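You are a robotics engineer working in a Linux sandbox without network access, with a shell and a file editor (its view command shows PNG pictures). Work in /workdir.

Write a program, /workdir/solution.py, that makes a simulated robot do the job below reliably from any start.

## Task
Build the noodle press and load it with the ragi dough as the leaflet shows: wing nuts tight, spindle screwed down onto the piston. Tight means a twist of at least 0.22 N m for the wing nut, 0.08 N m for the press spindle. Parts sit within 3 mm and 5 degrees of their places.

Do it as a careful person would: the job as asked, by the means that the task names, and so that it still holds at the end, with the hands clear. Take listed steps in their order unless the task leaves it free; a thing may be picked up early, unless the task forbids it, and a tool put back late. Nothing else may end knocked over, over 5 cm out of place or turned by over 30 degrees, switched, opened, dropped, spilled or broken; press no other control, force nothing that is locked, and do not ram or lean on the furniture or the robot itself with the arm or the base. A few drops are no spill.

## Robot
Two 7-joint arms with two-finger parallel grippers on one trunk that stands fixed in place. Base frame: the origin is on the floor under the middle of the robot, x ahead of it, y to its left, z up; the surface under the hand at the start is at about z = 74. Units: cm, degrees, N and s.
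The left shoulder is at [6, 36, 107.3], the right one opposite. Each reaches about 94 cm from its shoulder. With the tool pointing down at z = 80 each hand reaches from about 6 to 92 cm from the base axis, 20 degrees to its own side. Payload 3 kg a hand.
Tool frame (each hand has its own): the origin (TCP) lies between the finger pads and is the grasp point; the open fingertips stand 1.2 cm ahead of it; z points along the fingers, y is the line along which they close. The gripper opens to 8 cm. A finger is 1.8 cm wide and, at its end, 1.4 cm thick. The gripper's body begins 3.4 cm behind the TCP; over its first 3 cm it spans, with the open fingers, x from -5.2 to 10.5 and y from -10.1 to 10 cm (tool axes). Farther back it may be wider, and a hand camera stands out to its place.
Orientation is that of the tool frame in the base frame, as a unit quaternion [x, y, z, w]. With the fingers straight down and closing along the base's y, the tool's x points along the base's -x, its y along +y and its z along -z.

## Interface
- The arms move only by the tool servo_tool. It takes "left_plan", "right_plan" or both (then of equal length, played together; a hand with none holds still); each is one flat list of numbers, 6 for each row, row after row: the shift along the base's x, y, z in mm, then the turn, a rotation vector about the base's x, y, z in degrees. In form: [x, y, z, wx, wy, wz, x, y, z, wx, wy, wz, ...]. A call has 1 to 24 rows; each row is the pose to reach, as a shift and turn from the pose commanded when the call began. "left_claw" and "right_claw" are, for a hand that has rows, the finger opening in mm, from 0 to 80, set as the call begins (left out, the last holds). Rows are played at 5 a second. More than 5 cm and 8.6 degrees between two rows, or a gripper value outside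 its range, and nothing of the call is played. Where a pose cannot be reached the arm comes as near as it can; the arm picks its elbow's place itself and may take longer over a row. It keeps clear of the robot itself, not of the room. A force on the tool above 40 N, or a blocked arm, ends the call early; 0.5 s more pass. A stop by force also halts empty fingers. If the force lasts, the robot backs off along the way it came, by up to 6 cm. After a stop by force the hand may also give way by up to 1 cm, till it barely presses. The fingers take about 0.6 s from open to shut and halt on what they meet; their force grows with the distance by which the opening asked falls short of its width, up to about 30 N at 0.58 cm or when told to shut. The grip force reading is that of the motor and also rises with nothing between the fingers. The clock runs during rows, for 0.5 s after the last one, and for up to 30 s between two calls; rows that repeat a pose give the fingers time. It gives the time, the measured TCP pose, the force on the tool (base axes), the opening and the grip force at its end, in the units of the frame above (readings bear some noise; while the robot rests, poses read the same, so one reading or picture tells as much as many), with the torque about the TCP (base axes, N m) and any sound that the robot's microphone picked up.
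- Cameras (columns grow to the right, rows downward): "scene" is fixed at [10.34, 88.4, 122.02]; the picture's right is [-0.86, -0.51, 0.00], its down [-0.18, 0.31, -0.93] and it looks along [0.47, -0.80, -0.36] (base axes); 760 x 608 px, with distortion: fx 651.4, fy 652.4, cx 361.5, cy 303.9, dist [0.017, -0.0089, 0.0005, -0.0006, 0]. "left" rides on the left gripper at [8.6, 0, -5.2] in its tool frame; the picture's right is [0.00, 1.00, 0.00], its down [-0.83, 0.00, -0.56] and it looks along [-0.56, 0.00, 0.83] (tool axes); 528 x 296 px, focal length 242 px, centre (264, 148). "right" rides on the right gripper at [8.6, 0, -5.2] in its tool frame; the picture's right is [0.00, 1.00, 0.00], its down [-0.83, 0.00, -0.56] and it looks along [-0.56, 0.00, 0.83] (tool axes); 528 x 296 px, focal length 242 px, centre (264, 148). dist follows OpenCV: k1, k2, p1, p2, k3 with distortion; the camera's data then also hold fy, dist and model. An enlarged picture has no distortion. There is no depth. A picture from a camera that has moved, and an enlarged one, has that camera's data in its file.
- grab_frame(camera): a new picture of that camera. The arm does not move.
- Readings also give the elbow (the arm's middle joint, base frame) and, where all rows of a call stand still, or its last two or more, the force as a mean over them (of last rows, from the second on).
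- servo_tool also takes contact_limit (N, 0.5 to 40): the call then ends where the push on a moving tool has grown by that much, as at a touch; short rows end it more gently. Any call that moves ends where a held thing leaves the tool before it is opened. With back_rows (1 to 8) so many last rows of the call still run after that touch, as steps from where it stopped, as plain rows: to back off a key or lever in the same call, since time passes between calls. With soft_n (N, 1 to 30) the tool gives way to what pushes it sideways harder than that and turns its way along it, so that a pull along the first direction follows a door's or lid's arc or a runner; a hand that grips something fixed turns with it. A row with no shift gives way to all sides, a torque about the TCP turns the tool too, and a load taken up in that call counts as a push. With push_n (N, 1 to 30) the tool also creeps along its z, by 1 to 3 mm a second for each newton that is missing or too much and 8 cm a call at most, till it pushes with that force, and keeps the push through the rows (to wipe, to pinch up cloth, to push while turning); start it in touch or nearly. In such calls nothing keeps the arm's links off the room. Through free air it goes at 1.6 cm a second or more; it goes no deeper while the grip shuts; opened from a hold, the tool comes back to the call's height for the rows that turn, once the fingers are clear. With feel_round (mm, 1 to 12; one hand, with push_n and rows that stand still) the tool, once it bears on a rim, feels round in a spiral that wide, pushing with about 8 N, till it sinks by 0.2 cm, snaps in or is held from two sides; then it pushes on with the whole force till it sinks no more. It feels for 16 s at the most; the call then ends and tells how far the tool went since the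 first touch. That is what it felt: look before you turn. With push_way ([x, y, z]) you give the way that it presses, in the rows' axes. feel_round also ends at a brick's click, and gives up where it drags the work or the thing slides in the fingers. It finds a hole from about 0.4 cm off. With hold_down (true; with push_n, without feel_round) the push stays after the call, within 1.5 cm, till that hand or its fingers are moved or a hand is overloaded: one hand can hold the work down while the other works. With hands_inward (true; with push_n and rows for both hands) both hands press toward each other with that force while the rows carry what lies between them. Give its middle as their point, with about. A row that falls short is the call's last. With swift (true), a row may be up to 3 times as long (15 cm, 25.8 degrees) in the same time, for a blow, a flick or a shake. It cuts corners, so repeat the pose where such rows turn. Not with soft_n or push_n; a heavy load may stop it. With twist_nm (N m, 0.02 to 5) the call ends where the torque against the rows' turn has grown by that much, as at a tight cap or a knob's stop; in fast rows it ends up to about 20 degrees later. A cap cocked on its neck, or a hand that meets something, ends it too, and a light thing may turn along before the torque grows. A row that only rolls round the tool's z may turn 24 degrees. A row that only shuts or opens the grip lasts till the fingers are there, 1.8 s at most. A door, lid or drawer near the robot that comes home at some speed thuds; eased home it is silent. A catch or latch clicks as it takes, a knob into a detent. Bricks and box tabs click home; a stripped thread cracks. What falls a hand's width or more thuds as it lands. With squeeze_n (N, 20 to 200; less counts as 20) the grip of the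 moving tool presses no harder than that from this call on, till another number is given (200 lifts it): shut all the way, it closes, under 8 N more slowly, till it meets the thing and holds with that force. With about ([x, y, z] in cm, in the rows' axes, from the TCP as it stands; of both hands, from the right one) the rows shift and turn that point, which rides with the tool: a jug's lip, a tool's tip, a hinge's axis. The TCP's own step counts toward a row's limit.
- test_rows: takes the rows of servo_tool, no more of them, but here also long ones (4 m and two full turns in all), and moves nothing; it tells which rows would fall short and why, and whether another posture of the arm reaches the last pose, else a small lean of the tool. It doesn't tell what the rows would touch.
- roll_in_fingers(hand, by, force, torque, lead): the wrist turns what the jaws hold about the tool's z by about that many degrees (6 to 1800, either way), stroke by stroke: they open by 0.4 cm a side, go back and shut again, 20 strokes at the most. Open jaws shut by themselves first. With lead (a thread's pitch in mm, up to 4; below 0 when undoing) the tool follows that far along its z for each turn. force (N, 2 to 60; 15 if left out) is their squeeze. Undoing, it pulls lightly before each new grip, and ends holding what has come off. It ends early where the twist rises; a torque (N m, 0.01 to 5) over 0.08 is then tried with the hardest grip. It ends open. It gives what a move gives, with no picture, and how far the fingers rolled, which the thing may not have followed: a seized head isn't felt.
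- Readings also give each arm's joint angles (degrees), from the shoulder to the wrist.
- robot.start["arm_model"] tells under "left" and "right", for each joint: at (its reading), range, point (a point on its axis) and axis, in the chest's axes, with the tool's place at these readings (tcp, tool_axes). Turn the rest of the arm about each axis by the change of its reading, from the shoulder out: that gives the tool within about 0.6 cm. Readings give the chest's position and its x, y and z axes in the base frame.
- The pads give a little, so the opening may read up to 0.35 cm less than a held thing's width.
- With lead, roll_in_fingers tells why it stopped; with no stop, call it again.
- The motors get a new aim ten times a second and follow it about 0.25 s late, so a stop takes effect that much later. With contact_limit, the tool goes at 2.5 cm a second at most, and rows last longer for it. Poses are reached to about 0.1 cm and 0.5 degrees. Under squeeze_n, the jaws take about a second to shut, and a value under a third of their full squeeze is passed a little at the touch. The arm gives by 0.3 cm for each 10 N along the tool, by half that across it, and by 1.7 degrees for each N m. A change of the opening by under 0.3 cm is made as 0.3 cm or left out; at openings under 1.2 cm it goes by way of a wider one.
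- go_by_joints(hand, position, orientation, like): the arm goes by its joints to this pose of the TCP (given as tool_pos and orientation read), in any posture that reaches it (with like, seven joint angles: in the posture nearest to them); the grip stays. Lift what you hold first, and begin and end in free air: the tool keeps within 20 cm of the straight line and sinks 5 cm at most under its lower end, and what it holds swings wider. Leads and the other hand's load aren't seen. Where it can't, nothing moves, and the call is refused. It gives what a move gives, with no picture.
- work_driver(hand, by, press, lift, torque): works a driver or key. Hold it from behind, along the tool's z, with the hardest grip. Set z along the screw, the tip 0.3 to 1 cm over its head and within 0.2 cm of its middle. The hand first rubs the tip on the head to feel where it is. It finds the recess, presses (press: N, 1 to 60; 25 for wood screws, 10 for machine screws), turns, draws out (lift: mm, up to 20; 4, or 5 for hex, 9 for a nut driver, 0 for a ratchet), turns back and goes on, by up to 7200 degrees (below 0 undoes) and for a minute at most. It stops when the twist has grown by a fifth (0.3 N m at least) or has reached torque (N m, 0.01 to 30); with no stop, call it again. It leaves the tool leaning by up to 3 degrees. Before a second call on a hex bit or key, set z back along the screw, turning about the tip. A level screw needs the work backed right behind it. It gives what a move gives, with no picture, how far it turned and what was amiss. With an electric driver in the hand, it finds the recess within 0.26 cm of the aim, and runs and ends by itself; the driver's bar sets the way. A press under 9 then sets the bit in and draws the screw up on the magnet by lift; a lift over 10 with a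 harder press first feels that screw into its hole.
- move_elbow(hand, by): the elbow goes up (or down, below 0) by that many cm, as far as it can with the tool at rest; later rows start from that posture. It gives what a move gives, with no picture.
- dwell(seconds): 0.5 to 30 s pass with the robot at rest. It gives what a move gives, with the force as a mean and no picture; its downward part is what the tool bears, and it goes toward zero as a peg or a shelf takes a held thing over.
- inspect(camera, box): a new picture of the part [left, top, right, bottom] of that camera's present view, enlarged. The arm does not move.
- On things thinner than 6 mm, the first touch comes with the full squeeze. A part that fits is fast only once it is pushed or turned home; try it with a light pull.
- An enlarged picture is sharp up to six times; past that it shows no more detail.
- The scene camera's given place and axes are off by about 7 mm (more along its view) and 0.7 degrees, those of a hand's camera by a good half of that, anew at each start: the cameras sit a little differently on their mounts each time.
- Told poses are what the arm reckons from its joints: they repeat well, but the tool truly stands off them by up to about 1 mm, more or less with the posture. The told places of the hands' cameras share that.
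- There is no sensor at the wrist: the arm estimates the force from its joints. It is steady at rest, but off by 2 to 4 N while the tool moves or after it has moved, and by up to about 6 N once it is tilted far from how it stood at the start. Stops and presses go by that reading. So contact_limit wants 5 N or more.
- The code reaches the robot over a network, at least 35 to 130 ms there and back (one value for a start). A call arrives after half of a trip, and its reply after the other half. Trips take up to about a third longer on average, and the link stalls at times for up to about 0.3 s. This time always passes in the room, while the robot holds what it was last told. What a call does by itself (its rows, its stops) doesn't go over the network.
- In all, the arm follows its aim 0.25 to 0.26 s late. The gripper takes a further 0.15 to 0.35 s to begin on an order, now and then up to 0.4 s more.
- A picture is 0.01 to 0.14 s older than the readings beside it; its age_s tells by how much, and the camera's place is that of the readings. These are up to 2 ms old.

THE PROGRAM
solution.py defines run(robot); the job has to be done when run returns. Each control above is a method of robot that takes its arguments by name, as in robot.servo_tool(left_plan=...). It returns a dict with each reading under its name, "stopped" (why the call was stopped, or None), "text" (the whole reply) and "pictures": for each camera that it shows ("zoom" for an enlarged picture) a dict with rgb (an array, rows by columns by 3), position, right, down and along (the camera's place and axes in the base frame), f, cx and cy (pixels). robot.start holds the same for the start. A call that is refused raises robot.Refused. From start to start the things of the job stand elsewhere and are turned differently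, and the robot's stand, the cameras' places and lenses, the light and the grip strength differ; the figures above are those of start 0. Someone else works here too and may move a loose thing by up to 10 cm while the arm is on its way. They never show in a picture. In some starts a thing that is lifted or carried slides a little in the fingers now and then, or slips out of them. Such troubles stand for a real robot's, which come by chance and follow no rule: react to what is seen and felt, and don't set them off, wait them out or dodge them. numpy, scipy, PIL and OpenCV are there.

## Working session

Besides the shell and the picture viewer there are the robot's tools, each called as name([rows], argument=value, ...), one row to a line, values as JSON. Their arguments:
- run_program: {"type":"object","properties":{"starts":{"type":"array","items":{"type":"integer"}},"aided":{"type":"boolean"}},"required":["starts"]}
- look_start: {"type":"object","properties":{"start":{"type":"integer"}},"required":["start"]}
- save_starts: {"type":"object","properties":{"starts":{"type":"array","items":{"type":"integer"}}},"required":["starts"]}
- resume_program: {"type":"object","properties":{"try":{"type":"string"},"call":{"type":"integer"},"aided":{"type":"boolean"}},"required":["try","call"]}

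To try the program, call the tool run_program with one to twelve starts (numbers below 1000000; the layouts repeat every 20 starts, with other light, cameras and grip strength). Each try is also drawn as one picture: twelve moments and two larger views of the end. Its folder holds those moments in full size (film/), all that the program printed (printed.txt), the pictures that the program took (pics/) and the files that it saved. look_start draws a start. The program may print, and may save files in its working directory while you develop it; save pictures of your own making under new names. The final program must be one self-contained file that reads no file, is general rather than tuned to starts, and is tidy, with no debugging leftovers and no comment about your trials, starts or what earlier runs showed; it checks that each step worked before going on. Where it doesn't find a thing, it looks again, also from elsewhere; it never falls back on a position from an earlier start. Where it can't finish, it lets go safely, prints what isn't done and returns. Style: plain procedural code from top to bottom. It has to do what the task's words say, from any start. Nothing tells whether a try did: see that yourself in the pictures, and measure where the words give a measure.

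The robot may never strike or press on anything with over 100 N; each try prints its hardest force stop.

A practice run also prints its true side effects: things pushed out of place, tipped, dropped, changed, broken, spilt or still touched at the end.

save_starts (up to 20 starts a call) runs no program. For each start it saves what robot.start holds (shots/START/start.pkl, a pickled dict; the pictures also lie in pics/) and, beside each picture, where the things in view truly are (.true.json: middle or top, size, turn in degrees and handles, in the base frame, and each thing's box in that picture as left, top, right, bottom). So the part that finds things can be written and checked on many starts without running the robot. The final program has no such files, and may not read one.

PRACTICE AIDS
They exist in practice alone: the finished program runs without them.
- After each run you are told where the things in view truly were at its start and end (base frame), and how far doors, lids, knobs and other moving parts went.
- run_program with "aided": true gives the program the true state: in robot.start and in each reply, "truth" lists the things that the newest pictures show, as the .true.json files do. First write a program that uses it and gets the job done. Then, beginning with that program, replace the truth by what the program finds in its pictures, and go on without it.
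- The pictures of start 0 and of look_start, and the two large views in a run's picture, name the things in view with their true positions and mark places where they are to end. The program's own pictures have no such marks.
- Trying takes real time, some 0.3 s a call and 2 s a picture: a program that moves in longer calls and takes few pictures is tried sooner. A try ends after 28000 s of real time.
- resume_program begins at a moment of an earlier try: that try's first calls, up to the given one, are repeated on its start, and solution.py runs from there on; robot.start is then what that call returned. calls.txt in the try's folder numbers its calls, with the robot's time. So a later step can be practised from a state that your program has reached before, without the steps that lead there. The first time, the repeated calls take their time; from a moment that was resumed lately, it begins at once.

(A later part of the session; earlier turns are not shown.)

```bash
cd /workdir && sed -n 1,340p src/h_steps.py
```

```text
# ---------------------------------------------------------------- finding parts again

def close_up(hand, kind, pose):
    return photograph(hand, middle_of(kind, pose), 2 * SHAPES[kind]["radius"] + 2)


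def views_of(point, away, angles):
    """Pictures of a point from these (yaw, slant) angles, each by a hand that gets there, the working one first."""
    cloud = cloud_of(state["things"])
    for yaw, slant in angles:
        for hand in sorted(HANDS, key=lambda hand: hand != state["working"]):
            pose = viewpoint(point, away, heading(point - SHOULDERS[hand]) + yaw, slant)
            apart = np.linalg.norm((pose[:3, 3] - SHOULDERS[HANDS[hand == "left"]])[:2]) > 32
            if apart and reachable(hand, pose) and clearance(hand, pose, HAND_BODY + fingers(8), cloud) > 1.5:
                travel(hand, pose, opening=8)
                yield photograph(hand, point, 0.85 * away)
                break


def spot(thing, pictures, limits):
    """The likeliest pose of a part in pictures, with the share of its edges that were matched."""
    kind, best = thing["kind"], (0.0, None)
    others = [other for other in others_than(thing) if other["kind"] != HOLDERS.get(kind)]
    for search in (find, find_leaning):
        if best[0] < 0.7 and (search is find or len(pictures) < 8):
            found = [(share - 0.1 * sum(not differs(pose, old, 0.6, 20) for old in thing["missed"]), pose)
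                     for share, pose in search(pictures, kind, others, limits)
                     if outside(pose[:2, 3]) < 14 and not on_leaflet(kind, pose, 0.3)]
            for share, pose in found[:3]: trace('spot',search.__name__,kind,middle_of(kind,pose),'lean %.0f'%lean(pose),'%.2f'%share) #D
            best = max([best, *found], key=first)
    return best


def look_round(thing, place):
    """Looks for a part round a level place, from several sides. Gives its likeliest pose, with the share matched."""
    point = np.r_[place, state["table"]]
    pictures = list(views_of(point, 38, ((0, 12), (50, 30), (-50, 30), (0, 38))))
    return spot(thing, pictures, (place[0] - 15, place[0] + 15, place[1] - 17, place[1] + 17))


def look_for(thing):
    """Finds a part that isn't where it was: near there first, then all over the table. Says whether it did."""
    kind = thing["kind"]
    best = look_round(thing, thing["pose"][:2, 3])
    for offset in (0, 12, -12):
        if best[0] > 0.62:
            break
        share, pose = spot(thing, survey(offset), WORK_AREA)
        places = [pose[:2, 3]] if share > 0.3 else []
        for place in places + [the("base")["pose"][:2, 3]] * (offset == 0):
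            if best[0] <= 0.62:
                best = max(best, look_round(thing, place), key=first)
    share, pose = best
    if share < 0.45:
        return False
    thing["pose"] = reversed_pose(kind, pose) if kind in REVERSIBLE and pose[2, 2] < -0.5 else pose
    if kind in HOLDERS and lean(pose) < 5 and abs(pose[2, 3] - state["table"] - RESTS[kind][0][0][2, 3]) < 0.25:
        the(HOLDERS[kind])["pose"] = shift(*pose[:2, 3], state["table"])
    return True


def found_elsewhere(thing):
    """Looks anew for a part that may have been mistaken or moved. Says whether it lies elsewhere."""
    known = middle_of(thing["kind"], thing["pose"])
    thing["missed"].append(thing["pose"])
    return look_for(thing) and np.linalg.norm(middle_of(thing["kind"], thing["pose"]) - known) > 1


def sight(hand, thing, reach):
    """Fits a loose part anew from where the hand is. Says whether it was there."""
    kind, known = thing["kind"], thing["pose"]
    picture = close_up(hand, kind, known)
    starts = [known, slid([picture], SHAPES[kind], known, reach)]
    pose, share = max((refined([picture], kind, start, others_than(thing), 0.25) for start in starts), key=share_of)
    trace('sight',kind,desc(inverse(known)@pose),'%.2f'%share); overlay(picture,[(SHAPES[kind],pose)],'sight '+kind) #D
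    ragged = kind == "spindle" and lean(known) > 45
    if share < (0.42 if ragged else 0.6) or share < 0.85 and not has_colour(picture, kind, pose):
        thing["missed"].append(known)
        return False
    if kind not in SYMMETRY:
        pose = shift(*pose[:3, 3] - known[:3, 3]) @ aligned(known, pose[:3, 2] if lean(known) > 30 else known[:3, 2])
    ray = middle_of(kind, pose) - camera(picture)[:3, 3]
    thing["pose"] = shift(*ray * (middle_of(kind, known) - middle_of(kind, pose))[2] / ray[2]) @ pose
    return True


# ---------------------------------------------------------------- carrying parts

def let_go(hand, opening, rise):
    set_fingers(hand, opening)
    state["held"] = None
    move(hand, shift(z=rise) @ aim(hand), step=2)


def sight_held(hand):
    """Fits the held part to a new picture, as it may have slid or turned. Gives its pose and the share matched."""
    kind, grip, frame = state["held"]["kind"], state["grip"], tool(hand)
    picture = close_up(hand, kind, frame @ grip)
    form, freedom = SHAPES[kind], np.array([0.02, 0.1, 0.2, 2, 2, 2])
    if kind == "dough":
        form, freedom = PINCHED_DOUGH, freedom * [1, 0.3, 1, 0.1, 0.1, 0.1]
        grip = shift(*grip[:3, 3]) @ aligned(turn(x=180), grip[:3, 2])
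    around = standing() + solids_of([the("block")])
    pose, share = fit([picture], form, frame @ grip, freedom, 0.4, frame, around)
    if share < 0.8:
        slides = np.arange(0, 1.5, 0.1)[:, None] * (frame[:3, :3] @ unit(-frame[2, :3] * [1, 0, 1]))
        spins = range(-20, 21, 2) if kind in SYMMETRY else [0]
        starts = [best_shift([picture], form, frame @ turn(y=pivot) @ grip @ turn(z=spin), slides, 0.1)
                  for pivot in (0, -5, 5, -11, 11) for spin in spins]
        for start, _ in sorted(starts, key=share_of)[-4:]:
            other, more = fit([picture], form, start, freedom * [2, 1, 1, 2, 2, 2], 0.3, frame, around)
            more -= 0.05 + 0.08 * np.linalg.norm(middle_of(kind, other) - middle_of(kind, frame @ grip))
            if more > max(share, 0.6):
                pose, share = other, more
    trace('held',kind,desc(inverse(frame)@pose@inverse(grip)),'%.2f'%share,'gap',gap(hand),true_error(kind,pose,frame)); overlay(picture,[(form,pose)],'held '+kind) #D
    return pose, share if kind != "dough" or has_colour(picture, kind, pose) else 0.0


def still_held(hand):
    """Looks how the part now sits in the fingers. Says whether it is still there; if not, the hand draws back."""
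    thing = state["held"]
    felt = gap(hand) > 0.15 and (thing["kind"] == "dough" or state["reading"][hand + "_finger_force"] > 8)
    pose, share = sight_held(hand) if felt else (None, 0.0)
    if pose is None or thing["kind"] == "dough" and share < 0.5:
        lost_at = middle_of(thing["kind"], tool(hand) @ state["grip"])
        thing["pose"] = shift(*lost_at[:2] - thing["pose"][:2, 3]) @ thing["pose"]
        let_go(hand, gap(hand) + 1, 4)
        return False
    state["grip"] = inverse(tool(hand)) @ pose
    return True


def squeeze(hand):
    """The mean grip force, once the jaws have settled."""
    readings = [command("dwell", seconds=0.5)[hand + "_finger_force"] for _ in range(7)]
    trace('squeeze',gap(hand),readings) #D
    return np.mean(readings[2:])


def pinch(hand, width):
    """Closes on something soft till the pads just touch it, and from there by the shortest step that the jaws make.

    Jaws that meet it early in a step overshoot and dent it.
    """
    for opening in width - np.arange(0.03, 0.4, 0.05):
        set_fingers(hand, opening + 0.45)
        set_fingers(hand, opening)
        if squeeze(hand) > 0.28:
            set_fingers(hand, gap(hand) - 0.3)
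            if squeeze(hand) > 0.8:
                break


def come_near(hand, thing, start, opening):
    """Brings the fingers just over a part, sighting it on the way. Gives the start pose, moved with it, or None."""
    grip = inverse(start) @ thing["pose"]
    travel(hand, shift(z=7) @ start, opening=opening)
    if not sight(hand, thing, 0.9):
        return None
    move(hand, shift(z=2.5) @ thing["pose"] @ inverse(grip), step=2, contact_limit=12)
    return thing["pose"] @ inverse(grip) if sight(hand, thing, 0.3) else None


def draw_out(thing):
    """Draws a part that no grip fits over the table to a roomier spot. Says whether there was a way to try."""
    on_table = cloud_of([thing])[:, 2].min() < state["table"] + 0.5
    plan = way_out(thing) if on_table and thing["kind"] != "dough" else None
    if plan is None:
        return False
    hand, start, offset = plan
    trace('DRAG',hand,desc(start),'lean %.0f'%lean(start),offset) #D
    goal = come_near(hand, thing, start, 0) if confirmed(hand, start, shift(*offset) @ start) else None
    if goal is not None:
        move(hand, shift(z=0.5) @ goal, step=1, contact_limit=8)
        move(hand, shift(z=-0.8) @ goal, step=0.15, contact_limit=6)
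        show(hand,'on it %.2f'%(tool(hand)[2,3]-goal[2,3])) #D
        move(hand, shift(*offset) @ aim(hand), step=1.5, push_n=7, push_way=[0, 0, -1])
        show(hand,'drawn') #D
        state["aim"][hand] = None
        move(hand, shift(z=5) @ aim(hand), step=2)
        thing["pose"] = shift(*offset) @ thing["pose"]
    return look_for(thing)


def pick(hand, thing, start, width):
    """Takes a part with the tool at this pose and lifts it. Says whether it did."""
    goal = come_near(hand, thing, start, width + PLAY)
    if goal is None:
        return False
    lower(hand, goal, 0.5, (8, 12))
    if differs(tool(hand), goal, 0.3, 3):
        trace('short',desc(inverse(goal)@tool(hand)),state['reading'][hand+'_joint angles']) #D
        state["beyond"].append((hand, start))
        return False
    state.update(held=thing, grip=inverse(tool(hand)) @ thing["pose"], width=width)
    if thing["kind"] == "dough":
        pinch(hand, width)
    else:
        set_fingers(hand, 0)
    show(hand,'gripped') #D
    if not still_held(hand):
        return False
    move(hand, shift(z=3) @ aim(hand), step=1.5)
    return still_held(hand)


def carry(hand, target):
    """Takes the held part to where the tool is at the target. Says whether it got there in the fingers."""
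    for _ in range(3):
        stopped = travel(hand, target, load=apply(state["grip"], CLOUDS[state["held"]["kind"]]))
        if stopped:
            set_fingers(hand, None)
        if not still_held(hand):
            return False
        if not stopped:
            return True
    state["beyond"].append((hand, shift(z=-3) @ target))
    return False


def lined_up(seat, end):
    """The tool pose, turned much as the end pose is, that has the held part at a seat."""
    kind, grip = state["held"]["kind"], state["grip"]
    if kind in SYMMETRY:
        poses = alike(kind, seat)
    else:
        poses = [shift(*seat[:3, 3] - (end @ grip)[:3, 3]) @ aligned(end @ grip, seat[:3, 2])]
    ends = [pose @ inverse(grip) for pose in poses]
    return min(ends, key=lambda pose: np.linalg.norm(rotation_vector(inverse(end) @ pose)))


def lower(hand, target, step, limits):
    """Lowers the tool to a pose, trying again more firmly after a stop. Says whether it came within 0.3 cm."""
    for limit in limits:
        if not move(hand, target, step=step, contact_limit=limit):
            break
    return tool(hand)[2, 3] < target[2, 3] + 0.3


def wiggle(hand, goal):
    """Bears lightly on what stopped the held part and feels round the goal's axis for the way down."""
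    level = tool(hand)[2, 3]
    centre = shift(z=level - 0.25 - goal[2, 3]) @ goal
    for radius in (0.06, 0.12, 0.2):
        play(hand, [shift(*point) @ centre for point in circle(radius)[::2]] + [centre])
        show(hand,'wiggle %.2f %.2f'%(radius,tool(hand)[2,3]-level)) #D
        if tool(hand)[2, 3] < level - 0.17:
            break


def thread_down(hand, bottom, entry):
    """Lowers the held part through an opening that it meets with the tool at this height. Says whether it went in."""
    inside = raised(bottom, entry - 1.6 - state["table"])
    for attempt in range(3):
        if attempt:
            show(hand,'stuck %.2f'%(tool(hand)[2,3]-entry)) #D
            wiggle(hand, bottom)
        if lower(hand, inside, 0.2, (8, 11)) and lower(hand, bottom, 0.6, (10, 14)):
            show(hand,'down %.2f'%(tool(hand)[2,3]-bottom[2,3])) #D
            return True
    return False


def into_block(hand, end):
    """Stands the held spindle in its block, with the tool turned much as the end pose is. Says whether it did."""
    block, planned = the("block"), end @ state["grip"]
    depth = 2 * SHAPES["block"]["middle"][2] - SOCKET
    for _ in range(3):
        if not carry(hand, shift(z=depth + 1.5) @ lined_up(planned, end)):
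            return False
        picture = close_up(hand, "block", block["pose"])
        block["pose"], _ = fit([picture], SHAPES["block"], block["pose"], [0.4, 0.4, 0.03, 0.03, 0.03, 0.03], 0.5,
                               blockers=[(SHAPES["spindle"], tool(hand) @ state["grip"])])
        trace('block',desc(block['pose']),_); overlay(picture,[(SHAPES['block'],block['pose'])],'block') #D
        planned = shift(*(block["pose"] - planned)[:2, 3]) @ planned
        goal = lined_up(planned, end)
        move(hand, shift(z=depth + 0.4) @ goal)
        if thread_down(hand, shift(z=0.1) @ goal, goal[2, 3] + depth):
            return True
    return False


def onto_table(hand, end):
    """Lowers the held part till it stands on the table, much as the end pose has it. Says whether it did."""
    planned = end @ state["grip"]
    if not carry(hand, shift(z=3) @ end):
        return False
    goal = lined_up(planned, end)
    move(hand, shift(z=0.6) @ goal, step=1.5, contact_limit=10)
    if state["held"]["kind"] == "dough":
        return lower(hand, goal, 0.3, (6,))
    for limit in (6, 9):
        move(hand, shift(z=-0.7) @ goal, step=0.15, contact_limit=limit)
        if tool(hand)[2, 3] < goal[2, 3] + 0.15:
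            break
    show(hand,'put %.2f'%(tool(hand)[2,3]-goal[2,3])) #D
    return tool(hand)[2, 3] < goal[2, 3] + 0.6


def set_down(hand, end):
    """Sets the held part down, much as the end pose has it, and lets it go. Says whether it did."""
    thing = state["held"]
    kind, upright = thing["kind"], lean(end @ state["grip"]) < 45
    if not (into_block if kind == "spindle" and upright else onto_table)(hand, end):
        state["beyond"].append((hand, end))
        return False
    pose = tool(hand) @ state["grip"]
    pose = stood(pose) if upright else pose
    thing["pose"] = rested(kind, pose, middle_of(kind, pose)[:2])
    let_go(hand, state["width"] + PLAY, 4)
    return True


def put_back(hand):
    """Frees a hand of the part that it still holds: at a free spot if it can, else on what is under it."""
    thing = state["held"]
    shorts = {0, SIDEWAYS[thing["kind"]][2], 90} if thing["kind"] in SIDEWAYS else {0}
    for _ in range(6):
        now = tool(hand) @ state["grip"]
        lies = [stood(now, short) for short in sorted(shorts, key=lambda short: abs(short - lean(now)))]
        ends = (resting_place(hand, thing, state["grip"], lie, state["width"])
                for lie in lies if fits_table(thing["kind"], state["grip"], lie, state["width"]))
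        end = next((end for end in ends if end is not None), None)
        if end is None:
            break
        if confirmed(hand, end):
            set_down(hand, end)
        if not state["held"]:
            return
    lower(hand, shift(z=state["table"] + 1.3 - aim(hand)[2, 3]) @ aim(hand), 0.6, (6,))
    thing["pose"] = tool(hand) @ state["grip"]
    let_go(hand, state["width"] + PLAY, 5)


# ---------------------------------------------------------------- putting parts into the press

def standing():
    """The shapes and poses of the press as far as it is built, as they hide what is behind them."""
    return [(BARREL_WALL if thing["kind"] == "barrel" else SHAPES[thing["kind"]], thing["pose"])
            for thing in state["things"] if "place" in thing]
```

```bash
cd /workdir && sed -n 340,668p src/h_steps.py
```

```text
            for thing in state["things"] if "place" in thing]


def note_press(pose):
    """Takes the base, and all that is built on it, to stand at this pose."""
    level = shift(*pose[:2, 3], the("base")["pose"][2, 3]) @ turn(z=heading(pose[:3, 0]))
    for thing in state["things"]:
        if "place" in thing:
            thing["pose"] = level @ thing["place"]


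def search_press(pictures, guess, sweep):
    """Fits the press, as far as it is built, from a guess that is a little off and turned by up to sweep."""
    built = [thing for thing in state["things"] if "place" in thing and thing["kind"] not in (*FILLING, *THREADS)]
    form = shape(*(placed(solid, thing["place"]) for thing in built for solid in SHAPES[thing["kind"]]["solids"]))
    nudges = np.array([(x, y, 0) for x, y in product(np.linspace(-0.6, 0.6, 9), repeat=2)])
    turned = [best_shift(pictures, form, guess @ turn(z=yaw), nudges, 0.15) for yaw in np.arange(-sweep, sweep + 1, 2.0)]
    return max((fit(pictures, form, pose, [0.5, 0.5, 0.1, 0.05, 0.05, 3], 0.3)
                for pose, _ in sorted(turned, key=share_of)[-3:]), key=share_of)


def sight_press(hand, point):
    """Fits the press anew from where the hand is, most closely round a point. Gives its pose, or None if it has moved."""
    known, load = the("base")["pose"], (SHAPES[state["held"]["kind"]], tool(hand) @ state["grip"])
    guide = the("head plate" if state["held"]["kind"] == "spindle" else "base")
    pictures = [photograph(hand), photograph(hand, point, 8)]
    for picture in pictures:
        picture["blockers"].append(load)
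    pose, share = known, 0.0
    for offset in ((0, 0), (0.2, 0), (-0.2, 0), (0, 0.2), (0, -0.2), None):
        if share < 0.75:
            note_press(shift(*offset) @ known if offset else search_press(pictures, known, 8)[0])
            seen, more = fit(pictures, SHAPES[guide["kind"]], guide["pose"], [0.15, 0.15, 0.04, 0.03, 0.03, 0.5], 0.25,
                             blockers=[item for item in standing() if item[1] is not guide["pose"]])
            pose, share = max((pose, share), (seen @ inverse(guide["place"]), more), key=share_of)
    trace('press',desc(inverse(known)@pose),'%.2f'%share) #D
    overlay(pictures[1],[(SHAPES[guide['kind']],pose@guide['place']),load],'press',[item for item in standing() if item[1] is not guide["pose"]]) #D
    note_press(pose)
    return pose if share > 0.4 else None


def look_for_press():
    """Finds the press again after it may have been moved."""
    known = the("base")["pose"]
    pictures = list(views_of(known[:3, 3] + [0, 0, 6], 44, ((0, 30), (45, 35), (-45, 35))))
    pose, share = search_press(pictures, known, 8)
    if share < 0.6:
        rough = slid(pictures, DISC, slid(pictures, DISC, known, 12), 1.5)
        rough = fit(pictures, DISC, rough, [1, 1, 0.1, 0.1, 0.1, 0.01])[0]
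        pose, share = max((pose, share), search_press(pictures, rough, 60), key=share_of)
    trace('look_for_press',desc(inverse(known)@pose),'%.2f'%share) #D
    note_press(pose)


def line_up(hand, place, end):
    """Brings the held part just over its place. Gives the tool pose that seats it, or None."""
    base, rise = the("base")["pose"], ENTRY[state["held"]["kind"]] - place[2, 3]
    if not carry(hand, shift(z=rise + 1.5) @ lined_up(base @ place, end)):
        return None
    base = sight_press(hand, apply(base @ place, [0, 0, rise]))
    if base is None:
        return None
    goal = lined_up(base @ place, end)
    move(hand, shift(z=rise + 0.4) @ goal)
    trace('err',(tool(hand)-goal)[:3,3]-[0,0,rise],rotation_vector(tool(hand)@inverse(goal))) #D
    return goal


def centre_in_mouth(hand):
    """Shifts the held part into the very middle of the barrel's mouth, so that it falls clear of the wall."""
    kind, barrel, part = state["held"]["kind"], the("barrel")["pose"] @ shift(z=6), tool(hand) @ state["grip"]
    picture = photograph(hand, barrel[:3, 3], 8)
    if kind == "die":
        part, _ = fit([picture], SHAPES[kind], part, [0.3, 0.3, 0.3, 1, 1, 1], 0.25,
                      blockers=[(BARREL_WALL, the("barrel")["pose"])])
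    seen, share = fit([picture], SHAPES["barrel"], the("barrel")["pose"], [0.3] * 6, 0.25, barrel,
                      [(SHAPES[kind], part), (SHAPES["cradle"], the("cradle")["pose"])])
    offset = (apply(seen, [0, 0, 6]) - middle_of(kind, part))[:2]
    trace('centre',kind,'part',(part-tool(hand)@state['grip'])[:3,3],'barrel',apply(seen,[0,0,6])-barrel[:3,3],'%.2f'%share,'offset',offset); overlay(picture,[(SHAPES[kind],part),(SHAPES['barrel'],seen)],'centre') #D
    goal = tool(hand)[:2, 3] + offset * (share > 0.65 and np.linalg.norm(offset) < 0.4)
    if kind == "dough":
        goal -= DOUGH_BULGE * tool(hand)[:2, 0]
    for _ in range(10):
        if np.linalg.norm(goal - tool(hand)[:2, 3]) > 0.04:
            play(hand, [shift(*0.6 * (goal - tool(hand)[:2, 3])) @ aim(hand)] * 2)
            trace('   left',goal-tool(hand)[:2,3]) #D


def rock_down(hand, goal):
    """Bears on the held head plate and turns it to and fro, till no arm of it is caught on the step in a rod."""
    for angle in (1, 2, 2, 3, 3, 4):
        play(hand, [shift(z=-0.1) @ goal @ turn(z=way * angle) for way in (1, 1, -1, -1, 0, 0)])
        show(hand,'rocked %d %.2f'%(angle,tool(hand)[2,3]-goal[2,3])) #D
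        trace('plate lean %.2f'%lean(sight_held(hand)[0])) #D
        if tool(hand)[2, 3] < goal[2, 3] + 0.15 and lean(sight_held(hand)[0]) < 1:
            break


def insert(hand, place, end):
    """Lowers the held part into its place and lets it go. Says whether it did."""
    kind = state["held"]["kind"]
    for _ in range(3):
        goal = line_up(hand, place, end)
        if goal is None:
            return False
        if thread_down(hand, raised(shift(z=0.05) @ goal, LOWEST.get(kind, 0)), goal[2, 3] + ENTRY[kind] - place[2, 3]):
            if kind in FILLING:
                centre_in_mouth(hand)
            if kind == "head plate":
                rock_down(hand, goal)
            let_go(hand, state["width"] + 1, state["table"] + ROD_TOP + 5 - tool(hand)[2, 3])
            return True
    return False


# ---------------------------------------------------------------- screwing parts in

# For threaded parts: the pitch, the twist to reach in N m, and how wide and how high the fingers
# go to get past the handle.
THREADS = {"wing nut": (0.125, 0.45, 5.4, 0.0), "spindle": (0.5, 0.3, 3.8, 2.2)}


def twist(hand):
    return state["reading"][hand + "_wrist_torque"][2]


def roll(hand, angle, sink, step, **options):
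    """Turns the tool clockwise about its own axis while it sinks. Gives why it was stopped, or None."""
    start, count = aim(hand), int(np.ceil(abs(angle) / step))
    poses = [shift(z=-sink * t) @ start @ turn(z=angle * t) for t in np.arange(1, count + 1) / count]
    return play(hand, poses, **options)


def start_thread(hand, place):
    """Turns the held part onto its thread until it holds against a light pull. Says whether it did."""
    kind = state["held"]["kind"]
    grip = grips(kind)[0][0]
    place = place @ turn(z=120 - wrist_turn(hand, the("base")["pose"] @ place @ grip))
    for _ in range(4):
        goal = line_up(hand, place, the("base")["pose"] @ place @ grip)
        if goal is None:
            return False
        entry = shift(z=ENTRY[kind] - place[2, 3]) @ goal
        lower(hand, shift(z=-0.4) @ entry, 0.1, (6, 8))
        show(hand,'touch %.2f'%(tool(hand)[2,3]-entry[2,3])) #D
        move(hand, shift(z=tool(hand)[2, 3] - 0.06 - goal[2, 3]) @ goal)
        for _ in range(2):
            roll(hand, 120, THREADS[kind][0] / 3, 8, twist_nm=0.6)
            show(hand,'turned %.2f'%(tool(hand)[2,3]-entry[2,3])) #D
        turned, level = aim(hand), tool(hand)[2, 3]
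        move(hand, shift(z=level + 0.4 - turned[2, 3]) @ turned, step=0.1)
        show(hand,'pull %.2f'%(tool(hand)[2,3]-level)) #D
        if tool(hand)[2, 3] < level + 0.2:
            move(hand, turned)
            return True
    return False


def grip_anew(hand, kind, axis):
    """Lets go, turns back by half a turn and grips again. Gives the twist that the open hand reads."""
    opening, lift = THREADS[kind][2:]
    set_fingers(hand, opening)
    play(hand, [pointing_down((*axis, aim(hand)[2, 3] + lift), heading(aim(hand)[:3, 1]) - 90)])
    roll(hand, -180, 0, 22.5)
    play(hand, [shift(z=-lift) @ aim(hand)] * 2)
    idle = twist(hand)
    set_fingers(hand, 0)
    return idle


def tighten(hand, kind, idle):
    """Turns on in small steps until the twist is reached. Says whether it was.

    The twist reading drifts with every move, so only that much of it counts which goes when the fingers open.
    """
    wanted, opening = THREADS[kind][1:3]
    for _ in range(40):
        readings = [command("dwell", seconds=0.5)[hand + "_wrist_torque"][2] for _ in range(3)]
        trace('tighten',readings,'idle %.2f yaw %.0f'%(idle,wrist_turn(hand,aim(hand)))) #D
        if min(readings) > idle + wanted:
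            set_fingers(hand, opening)
            idle = twist(hand)
            trace('tighten open %.2f true %.2f'%(idle,np.mean(readings)-idle)) #D
            if np.mean(readings) > idle + 0.9 * wanted:
                return True
            set_fingers(hand, 0)
        if wrist_turn(hand, aim(hand)) < -120:
            break
        roll(hand, 2.5, 0, 4)
    return False


def screw_home(hand, place):
    """Screws the held part down its thread and lets it go. Says whether it got tight, and did so at its place."""
    kind = state["held"]["kind"]
    pitch, wanted, opening, _ = THREADS[kind]
    lowest = (the("base")["pose"] @ place @ grips(kind)[0][0])[2, 3] - 0.1
    axes, idle, tight = [tool(hand)[:2, 3]], 0.0, False
    for _ in range(int(3 * (ENTRY[kind] - place[2, 3]) / pitch) + 4):
        if wrist_turn(hand, aim(hand)) < -60:
            idle = grip_anew(hand, kind, np.mean(axes, 0))
        before, angle, left = tool(hand)[:2, 3], wrist_turn(hand, aim(hand)) + 90, aim(hand)[2, 3] - lowest
        stopped = roll(hand, angle, min(pitch * angle / 360, left), 15 if left > 2 * pitch else 9, twist_nm=wanted + 0.1)
        show(hand,'stroke left %.2f/%.2f j7 %.0f'%(aim(hand)[2,3]-lowest,tool(hand)[2,3]-lowest,state['reading'][hand+'_joint angles'][6])) #D
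        axes += [before, tool(hand)[:2, 3]]
        tight = bool(stopped) and tighten(hand, kind, idle)
        if tight:
            break
    home = tight and tool(hand)[2, 3] < lowest + 0.4 + pitch
    let_go(hand, opening, 5)
    return home


# ---------------------------------------------------------------- the job

def shows_dough(picture, seat, blockers):
    """Whether the barrel's inside is red-brown like the dough. The bare die mirrors the yellower brass."""
    points = apply(seat @ shift(z=3), [(x, y, 0) for radius in (0.4, 0.7, 1.0, 1.3) for x, y in circle(radius)])
    pixels = project(picture, points[in_view(picture, points, blockers)])[0]
    if len(pixels) < 15:
        return False
    red, green, blue = np.median(sample(picture["smooth"], pixels[None])[0], axis=0)
    trace('dough colour %.2f %.2f n %d'%((red-green)/(red-blue),red-blue,len(pixels))) #D
    return red - green > 0.55 * (red - blue) - 0.08 > 0


def seen_in_place(hand, kind, place):
    """Whether a part of this kind shows in its place, from where the hand is or from a few other sides."""
    base = the("base")["pose"]
    seat = base @ place
    around = [(POSTS, base), *(item for item in standing()[1:] if item[0] is BARREL_WALL or kind not in FILLING)]
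    more = views_of(middle_of(kind, seat), 26, ((0, 3), (50, 25), (-50, 25)))
    for picture in chain([close_up(hand, kind, seat)], more):
        starts = [seat, slid([picture], SHAPES[kind], seat, 0.5)] if kind == "dough" else [seat]
        pose, share = max((fit([picture], SHAPES[kind], start, [0.15, 0.15, 0.1, 1, 1, 3], 0.35, blockers=around)
                           for start in starts), key=share_of)
        trace('seated',kind,desc(inverse(seat)@pose),'%.2f'%share); overlay(picture,[(SHAPES[kind],pose)],'seated '+kind,around) #D
        there = share > (0.8 if kind == "die" else 0.55) and not differs(pose, seat, 0.65 if kind == "dough" else 0.45, 5)
        if there and (kind != "dough" or shows_dough(picture, seat, around)):
            return True
    return False


def seated(hand, kind, place):
    """Whether a part of this kind is seen to sit in its place, even if the press has shifted."""
    if seen_in_place(hand, kind, place):
        return True
    look_for_press()
    return seen_in_place(state["working"], kind, place)


def loose_parts(kind):
    return [thing for thing in state["things"] if thing["kind"] == kind and "place" not in thing]


def possible_moves(kind, seat):
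    """Loose parts of a kind, each with a way to take it and whether that way ends at the seat. The best come first."""
    loose = sorted(loose_parts(kind), key=lambda thing: -distance(thing["pose"], seat))
    for thing in loose:
        if thing["pose"][2, 2] > 0.985:
            yield thing, route(kind, thing["pose"], seat, cloud_of(apart_from(thing))), True
    for thing in loose:
        yield thing, relay(thing, seat), False


def next_move(kind, seat):
    """The best of the possible moves that the arm can really make, or None."""
    for _ in range(20):
        best = next((item for item in possible_moves(kind, seat) if item[1]), None)
        if best is None or confirmed(*best[1][:3]):
            return best
    return None


def install(kind, place):
    """Gets one part of this kind into its place in the press. Says whether it did."""
    for _ in range(12):
        seat = the("base")["pose"] @ place
        best = next_move(kind, seat)
        if best is None:
            if any(map(draw_out, loose_parts(kind))) or any(map(found_elsewhere, loose_parts(kind))):
                continue
            return False
        thing, (hand, start, end, width), direct = best
        picked = pick(hand, thing, start, width)
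        if picked and not direct and set_down(hand, end):
            continue
        if picked and direct and kind in THREADS:
            if start_thread(hand, place):
                thing.update(pose=the("base")["pose"] @ place, place=place)
                return screw_home(hand, place)
        elif picked and direct:
            done = insert(hand, place, end)
            fell_in = not state["held"] and distance(thing["pose"], seat) < 3
            if (done or fell_in) and seated(hand, kind, place):
                thing.update(pose=the("base")["pose"] @ place, place=place)
                return True
            if done:
                thing["pose"] = seat
        if state["held"]:
            put_back(hand)
            look_for_press()
        if not look_for(thing):
            return False
    return False


def withdraw():
    """Sets down what is still held and takes both hands clear."""
    if state["held"]:
        put_back(state["working"])
    for hand in HANDS:
        park(hand)


def run(robot):
    state.update(robot=robot, reading=robot.start, lens=robot.start["pictures"], table=74.0, things=[], aim={}, beyond=[],
                 working=None, held=None, mount={hand: np.eye(4) for hand in HANDS})
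    left = list(STEPS)
    try:
        if get_to_know():
            save('known') #D
            while left and install(*left[0]):
                left.pop(0)
                save('s%02d'%(16-len(left))); trace('=====',17-len(left),left[0][0] if left else 'end') #D
    except robot.Refused as refusal:
        print("The robot refused a call:", refusal)
    withdraw()
    print("Not done: " + ", ".join(kind for kind, _ in left) if left else "The press is built and loaded.")
```

```bash
cd /workdir && cat src/c_fit.py src/f_survey.py
```

```text
# ---------------------------------------------------------------- fitting shapes to pictures

TINT = 1.0


def prepared(raw, hand):
    """A picture with its camera's told pose and a smoothed, logarithmic copy to look for edges in."""
    told = shift(*raw["position"])
    told[:3, :3] = Rotation.from_matrix(np.array([raw["right"], raw["down"], raw["along"]]).T).as_matrix()
    smooth = cv2.GaussianBlur(np.log(raw["rgb"].astype(np.float32) + 25), (0, 0), 1.0)
    smooth += TINT * (smooth - smooth.mean(2, keepdims=True))
    grain = float(np.median(np.linalg.norm(smooth[:, 2:] - smooth[:, :-2], axis=2))) / 2
    return {"hand": hand, "told": told, "rgb": raw["rgb"], "smooth": smooth, "faint": max(0.008, 3 * grain),
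            "f": raw["f"], "centre": np.array([raw["cx"], raw["cy"]]), "blockers": []}


def camera(picture):
    return picture["told"] @ state["mount"][picture["hand"]]


def project(picture, points):
    """The pixels and depths of points."""
    local = apply(inverse(camera(picture)), points)
    depth = np.maximum(local[..., 2:], 0.5)
    return picture["centre"] + picture["f"] * local[..., :2] / depth, depth[..., 0]


def in_frame(picture, pixels, border=3):
    height, width = picture["rgb"].shape[:2]
    return ((pixels > border) & (pixels < [width - border, height - border])).all(-1)


def sample(image, pixels):
    pixels = (pixels - 0.5).astype(np.float32)
    return cv2.remap(image, pixels[..., 0], pixels[..., 1], cv2.INTER_LINEAR, borderMode=cv2.BORDER_REPLICATE)


def hidden(form, pose, eye, points, shrink):
    """Which of the points a shape hides from the eye."""
    eye, points = apply(inverse(pose), eye), apply(inverse(pose), points)
    rays = unit(points - eye)
    offset = form["middle"] - eye
    near = np.flatnonzero(offset @ offset - (rays @ offset) ** 2 < (form["radius"] + 0.3) ** 2)
    result = np.zeros(len(points), bool)
    for solid in form["solids"] if len(near) else ():
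        planes = solid["planes"]
        start = planes[:, :3] @ eye + planes[:, 3] + shrink
        end = points[near] @ planes[:, :3].T + planes[:, 3] + shrink
        crossing = start / np.where(np.abs(start - end) < 1e-9, 1e-9, start - end)
        enters = np.where(start > 0, np.where(end > 0, 2.0, crossing), 0.0).max(1)
        leaves = np.where((start <= 0) & (end > 0), crossing, 1.0).min(1)
        result[near[enters < leaves]] = True
    return result


def outline_of(form, eye):
    """The edge points of a shape that show from an eye, given in the shape's own frame."""
    edges = form["edges"]
    toward = eye - edges[:, :3]
    first, second = (edges[:, 6:9] * toward).sum(1) > 0, (edges[:, 9:12] * toward).sum(1) > 0
    edges = edges[(first != second) | (first & second & (edges[:, 12] > 0))]
    return edges[~hidden(form, np.eye(4), eye, edges[:, :3], 0.025)]


def in_view(picture, points, blockers=()):
    """Which of the points a picture can show."""
    keep = in_frame(picture, project(picture, points)[0])
    for form, pose in [*picture["blockers"], *blockers]:
        if keep.any():
            keep[keep] = ~hidden(form, pose, camera(picture)[:3, 3], points[keep], 0.025)
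    return keep


def visible_edges(picture, form, pose, blockers=()):
    """The edge points of a shape that a picture can show, and their directions, in the base frame."""
    edges = outline_of(form, apply(inverse(pose), camera(picture)[:3, 3]))
    points, directions = apply(pose, edges[:, :3]), edges[:, 3:6] @ pose[:3, :3].T
    keep = in_view(picture, points, blockers)
    return points[keep], directions[keep]


def edge_normals(picture, points, directions):
    pixels, depth = project(picture, points)
    along = unit(project(picture, points + 0.01 * directions)[0] - pixels)
    return pixels, depth, along, np.c_[-along[:, 1], along[:, 0]]


def match_edges(picture, points, directions, reach):
    """Looks across each expected edge for a real one, no farther than reach.

    Gives for each point the way across the edge in space, how far the real edge lies that way,
    whether there is one, and the size of a pixel there.
    """
    pixels, depth, along, across = edge_normals(picture, points, directions)
    pixel = depth / picture["f"]
    span = max(2.5, reach / np.median(pixel))
    steps = np.arange(-span - 1, span + 1.01, 0.5)
    lines = pixels[:, None] + across[:, None] * steps[:, None]
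    before, middle, after = (sample(picture["smooth"], lines + k * along[:, None]) for k in (-1.5, 0, 1.5))
    profile = (before + middle + after) / 3
    slope = np.linalg.norm(profile[:, 2:] - profile[:, :-2], axis=2)
    drift = np.linalg.norm(after - before, axis=2)[:, 2:-2] / 3
    strength, steps = slope[:, 1:-1], steps[2:-2]
    peaks = (strength >= slope[:, 2:]) & (strength > slope[:, :-2]) & (strength > picture["faint"])
    peaks &= drift < 0.5 * strength
    merit = np.where(peaks, np.sqrt(np.minimum(strength, 0.1)) * np.exp(-(steps / span) ** 2), 0)
    best, rows = merit.argmax(1), np.arange(len(points))
    a, b, c = (slope[rows, best + k] for k in range(3))
    offset = steps[best] + np.clip(0.25 * (a - c) / np.minimum(a - 2 * b + c, -1e-9), -0.25, 0.25)
    ray = (pixels - picture["centre"]) / picture["f"]
    way = np.c_[across, -(across * ray).sum(1)] @ camera(picture)[:3, :3].T
    return way, offset * pixel, merit.max(1) > 0, pixel


def edge_equations(picture, form, pose, reach, blockers=()):
    """Weighted equations way * movement = offset for the edge points of a shape in one picture."""
    points, directions = visible_edges(picture, form, pose, blockers)
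    if len(points) < 8:
        return np.zeros((0, 3)), np.zeros((0, 3)), np.zeros(0), np.zeros(0), np.zeros(0, bool)
    way, offset, found, pixel = match_edges(picture, points, directions, reach)
    noise = 0.015 + 0.4 * pixel
    weight = found / (1 + (offset / np.maximum(0.4 * reach, noise)) ** 2) ** 2 / noise ** 2
    return points, way, offset, weight * min(1.0, 40 / len(points)), found & (np.abs(offset) < 0.04 + pixel)


def rigid_rows(points, way, frame):
    """How a small shift and turn (in degrees) of a frame moves points along their ways."""
    axes = frame[:3, :3]
    return np.c_[way @ axes, np.radians(np.cross(points - frame[:3, 3], way) @ axes)]


def moved(pose, frame, step):
    return frame @ shift(*step[:3]) @ turn(*step[3:]) @ inverse(frame) @ pose


def fit(pictures, form, guess, freedom, reach=0.4, frame=None, blockers=()):
    """Fits a shape to pictures. Gives its pose and the share of its edges that were matched.

    Freedom is how far the guess may be off along and about the axes of the frame.
    """
    frame = shift(*guess[:3, 3]) if frame is None else frame
    prior = np.diag(1 / np.square(freedom))
    total, matched = np.zeros(6), []
    for share in (1, 1, 0.6, 0.6, 0.35, 0.2, 0.1):
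        pose = moved(guess, frame, total)
        normal, pull, matched = prior.copy(), -prior @ total, []
        for picture in pictures:
            points, way, offset, weight, good = edge_equations(picture, form, pose, reach * share, blockers)
            rows = rigid_rows(points, way, frame @ shift(*total[:3]))
            normal += rows.T @ (rows * weight[:, None])
            pull += rows.T @ (offset * weight)
            matched.extend(good)
        if len(matched) < 20:
            return guess, 0.0
        total += np.linalg.solve(normal, pull)
    return moved(guess, frame, total), float(np.mean(matched))


def share_of(result):
    return result[1]


def best_shift(pictures, form, pose, shifts, step):
    """Tries a shape at these shifts of a pose. Gives the best pose and the contrast across its edges there."""
    contrast, count = np.zeros(len(shifts)), np.zeros(len(shifts))
    for picture in pictures:
        edges = outline_of(form, apply(inverse(pose), camera(picture)[:3, 3]))
        edges = edges[::1 + len(edges) // 200]
        for other, other_pose in picture["blockers"]:
            edges = edges[~hidden(other, other_pose, camera(picture)[:3, 3], apply(pose, edges[:, :3]), 0.025)]
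        if len(edges) < 8:
            continue
        points = apply(pose, edges[:, :3])
        _, depth, _, across = edge_normals(picture, points, edges[:, 3:6] @ pose[:3, :3].T)
        pixels = project(picture, points + shifts[:, None])[0]
        width = max(1.0, 0.7 * step * picture["f"] / float(np.median(depth)))
        smooth = cv2.GaussianBlur(picture["smooth"], (0, 0), 0.5 * width)
        change = np.linalg.norm(sample(smooth, pixels + width * across) - sample(smooth, pixels - width * across), axis=2)
        shown = in_frame(picture, pixels)
        contrast += (shown * change / (change + 0.1)).sum(1)
        count += shown.sum(1)
    score = contrast / (count + 0.2 * count.max() + 1)
    return shift(*shifts[score.argmax()]) @ pose, float(score.max())


def slid(pictures, form, pose, reach):
    """The pose, shifted level by up to reach to where the pictures' edges match the shape's best."""
    line = np.linspace(-reach, reach, 25)
    return best_shift(pictures, form, pose, np.array([(x, y, 0) for x in line for y in line]), reach / 12)[0]


def calibrate(hand, sightings):
    """Finds how a hand's camera sits on its mount, from (picture, fitted pose) pairs of the press base.

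    Each picture may be off by a small shift of its own, as the arm's posture errs. Gives the base's pose.
    """
    count = 12 + 3 * len(sightings)
    prior = np.diag(1 / np.square([0.6, 0.6, 0.6, 0.4, 0.4, 0.4, 2, 2, 0.1, 0.05, 0.05, 10] + [0.04] * (count - 12)))
    first = sightings[0][1]
    frame = shift(first[0, 3], first[1, 3], state["table"])
    guess = frame @ turn(z=heading(first[:3, 0]))
    matches = [edge_equations(picture, SHAPES["base"], pose, 0.05) for picture, pose in sightings]
    total = np.zeros(count)
    for _ in range(4):
        mount = shift(*total[:3]) @ turn(*total[3:6])
        normal, pull = prior.copy(), -prior @ total
        for i, ((picture, pose), (points, way, offset, weight, _)) in enumerate(zip(sightings, matches)):
            own = slice(12 + 3 * i, 15 + 3 * i)
            base = shift(*total[own]) @ moved(guess, frame, total[6:12])
            base = base @ turn(z=120 * round(rotation_vector(inverse(base) @ pose)[2] / 120))
            expected = apply(camera(picture) @ inverse(picture["told"] @ mount) @ base @ inverse(pose), points)
            rows = np.zeros((len(points), count))
            rows[:, :6] = -rigid_rows(points, way, camera(picture))
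            rows[:, 6:12] = rigid_rows(points, way, frame)
            rows[:, own] = way
            normal += rows.T @ (rows * weight[:, None])
            pull += rows.T @ ((offset - (way * (expected - points)).sum(1)) * weight)
        total += np.linalg.solve(normal, pull)
    state["mount"][hand] = shift(*total[:3]) @ turn(*total[3:6])
    return moved(guess, frame, total[6:12])


# ---------------------------------------------------------------- getting to know the table

def survey(offset=0.0):
    """Pictures of the whole table from above, by both hands."""
    pictures = []
    rows = [(30, 0, 35), (37, 14, 29), (41, 25, 29), (42, 37, 29)]
    for hand, ys in (("right", (0, -28)), ("left", (56, 28))):
        for y in ys:
            for x, slant, size in rows:
                eye = np.array([x, y + offset, state["table"] + 47])
                pose = viewpoint(eye, 0, 0, slant)
                travel(hand, pose, opening=8)
                pictures.append(photograph(hand, apply(pose @ CAMERA, [0, 0, 47]), size))
            rows.reverse()
    return pictures


def sight_base(picture, guess, reach, sweep):
    """Fits the base to one picture: its disc first, then its rods, turned by up to sweep from the guess."""
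    starts = [slid([picture], DISC, shift(z=rise) @ guess, reach) for rise in (-1, -0.5, 0, 0.5, 1)]
    pose = max((fit([picture], DISC, start, [1, 1, 1, 0.1, 0.1, 0.01], 0.4) for start in starts), key=share_of)[0]
    nudges = np.array([(x, y, 0) for x in (-0.12, 0, 0.12) for y in (-0.12, 0, 0.12)])
    turned = [best_shift([picture], POSTS, pose @ turn(z=yaw), nudges, 0.15) for yaw in np.arange(-sweep, sweep, 1.5)]
    pose = max(turned, key=share_of)[0]
    fits = [fit([picture], SHAPES["base"], pose, [1, 1, 1, 0.5, 0.5, 5], reach) for reach in (0.3, 0.7)]
    return max(fits, key=share_of)


def calibrate_hand(hand, base):
    """Looks at the base from several sides to learn how the hand's camera sits. Gives the base's pose."""
    middle = base[:3, 3] + [0, 0, 8.5]
    ahead = heading(middle - SHOULDERS[hand])
    pictures = []
    for yaw, slant in ((0, 34), (-55, 42), (55, 42), (90, 25), (-90, 25), (0, 8), (0, 50)):
        poses = [viewpoint(middle, away, ahead + yaw, slant) for away in (31, 35, 40)]
        poses = [pose for pose in poses if reachable(hand, pose, 2) and pose[2, 3] > state["table"] + 22]
        if poses:
            travel(hand, poses[0])
            pictures.append(photograph(hand, middle, 25))
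    fits = [sight_base(picture, base, 1.8, 60) for picture in pictures]
    for _ in range(2):
        good = [(picture, pose) for picture, (pose, share) in zip(pictures, fits)
                if share > max(0.6, max(map(share_of, fits)) - 0.12)]
        if not good:
            return None
        base = calibrate(hand, good)
        fits = [fit([picture], SHAPES["base"], base, [0.3, 0.3, 0.3, 0.2, 0.2, 1], 0.3) for picture in pictures]
    trace('calib',hand,len(good),len(pictures),' | '.join(str(np.r_[(inverse(base)@p)[:3,3],q]) for p,q in fits)) #D
    return base


def missing(kind):
    return COUNTS.get(kind, 1) - sum(thing["kind"] == kind for thing in state["things"])


def take_stock(pictures, thorough):
    """Adds to the known things what is still missing and shows in the pictures."""
    for kind in filter(missing, RESTS):
        rests = RESTS[kind] if thorough else RESTS[kind][:1]
        for share, pose in find(pictures, kind, state["things"], rests=rests)[:missing(kind)]:
            trace(kind,desc(pose),'%.2f'%share) #D
            if share > 0.45:
                state["things"].append({"kind": kind, "pose": pose, "missed": []})
                if kind in HOLDERS:
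                    state["things"].append({"kind": HOLDERS[kind], "pose": shift(*pose[:2, 3], state["table"])})


def find_base(pictures):
    """Adds the press base to the known things, and calibrates both hands' cameras on it."""
    seen = [item for picture in pictures for item in candidates(picture, "base", RESTS["base"][0], WORK_AREA)]
    base = max(seen, key=first, default=(0, None))[1]
    for hand in reversed(HANDS):
        base = None if base is None else calibrate_hand(hand, base)
        if base is not None: trace(hand,'mount',desc(state['mount'][hand]),'base',desc(base)) #D
    if base is not None:
        state["things"].append({"kind": "base", "pose": base, "place": np.eye(4)})


def get_to_know():
    """Finds the things on the table, looking again from elsewhere while some are missing. Says whether all were found."""
    for offset in (0, 12, -12):
        pictures = survey(offset)
        if missing("base"):
            find_base(pictures)
        if not missing("base"):
            take_stock(pictures, thorough=offset != 0)
        if not any(map(missing, RESTS)):
            places = [thing["pose"][:2, 3] for thing in state["things"]]
            state["room"] = ConvexHull(places).equations
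            return True
    print("Not found:", ", ".join(filter(missing, RESTS)))
    return False
```

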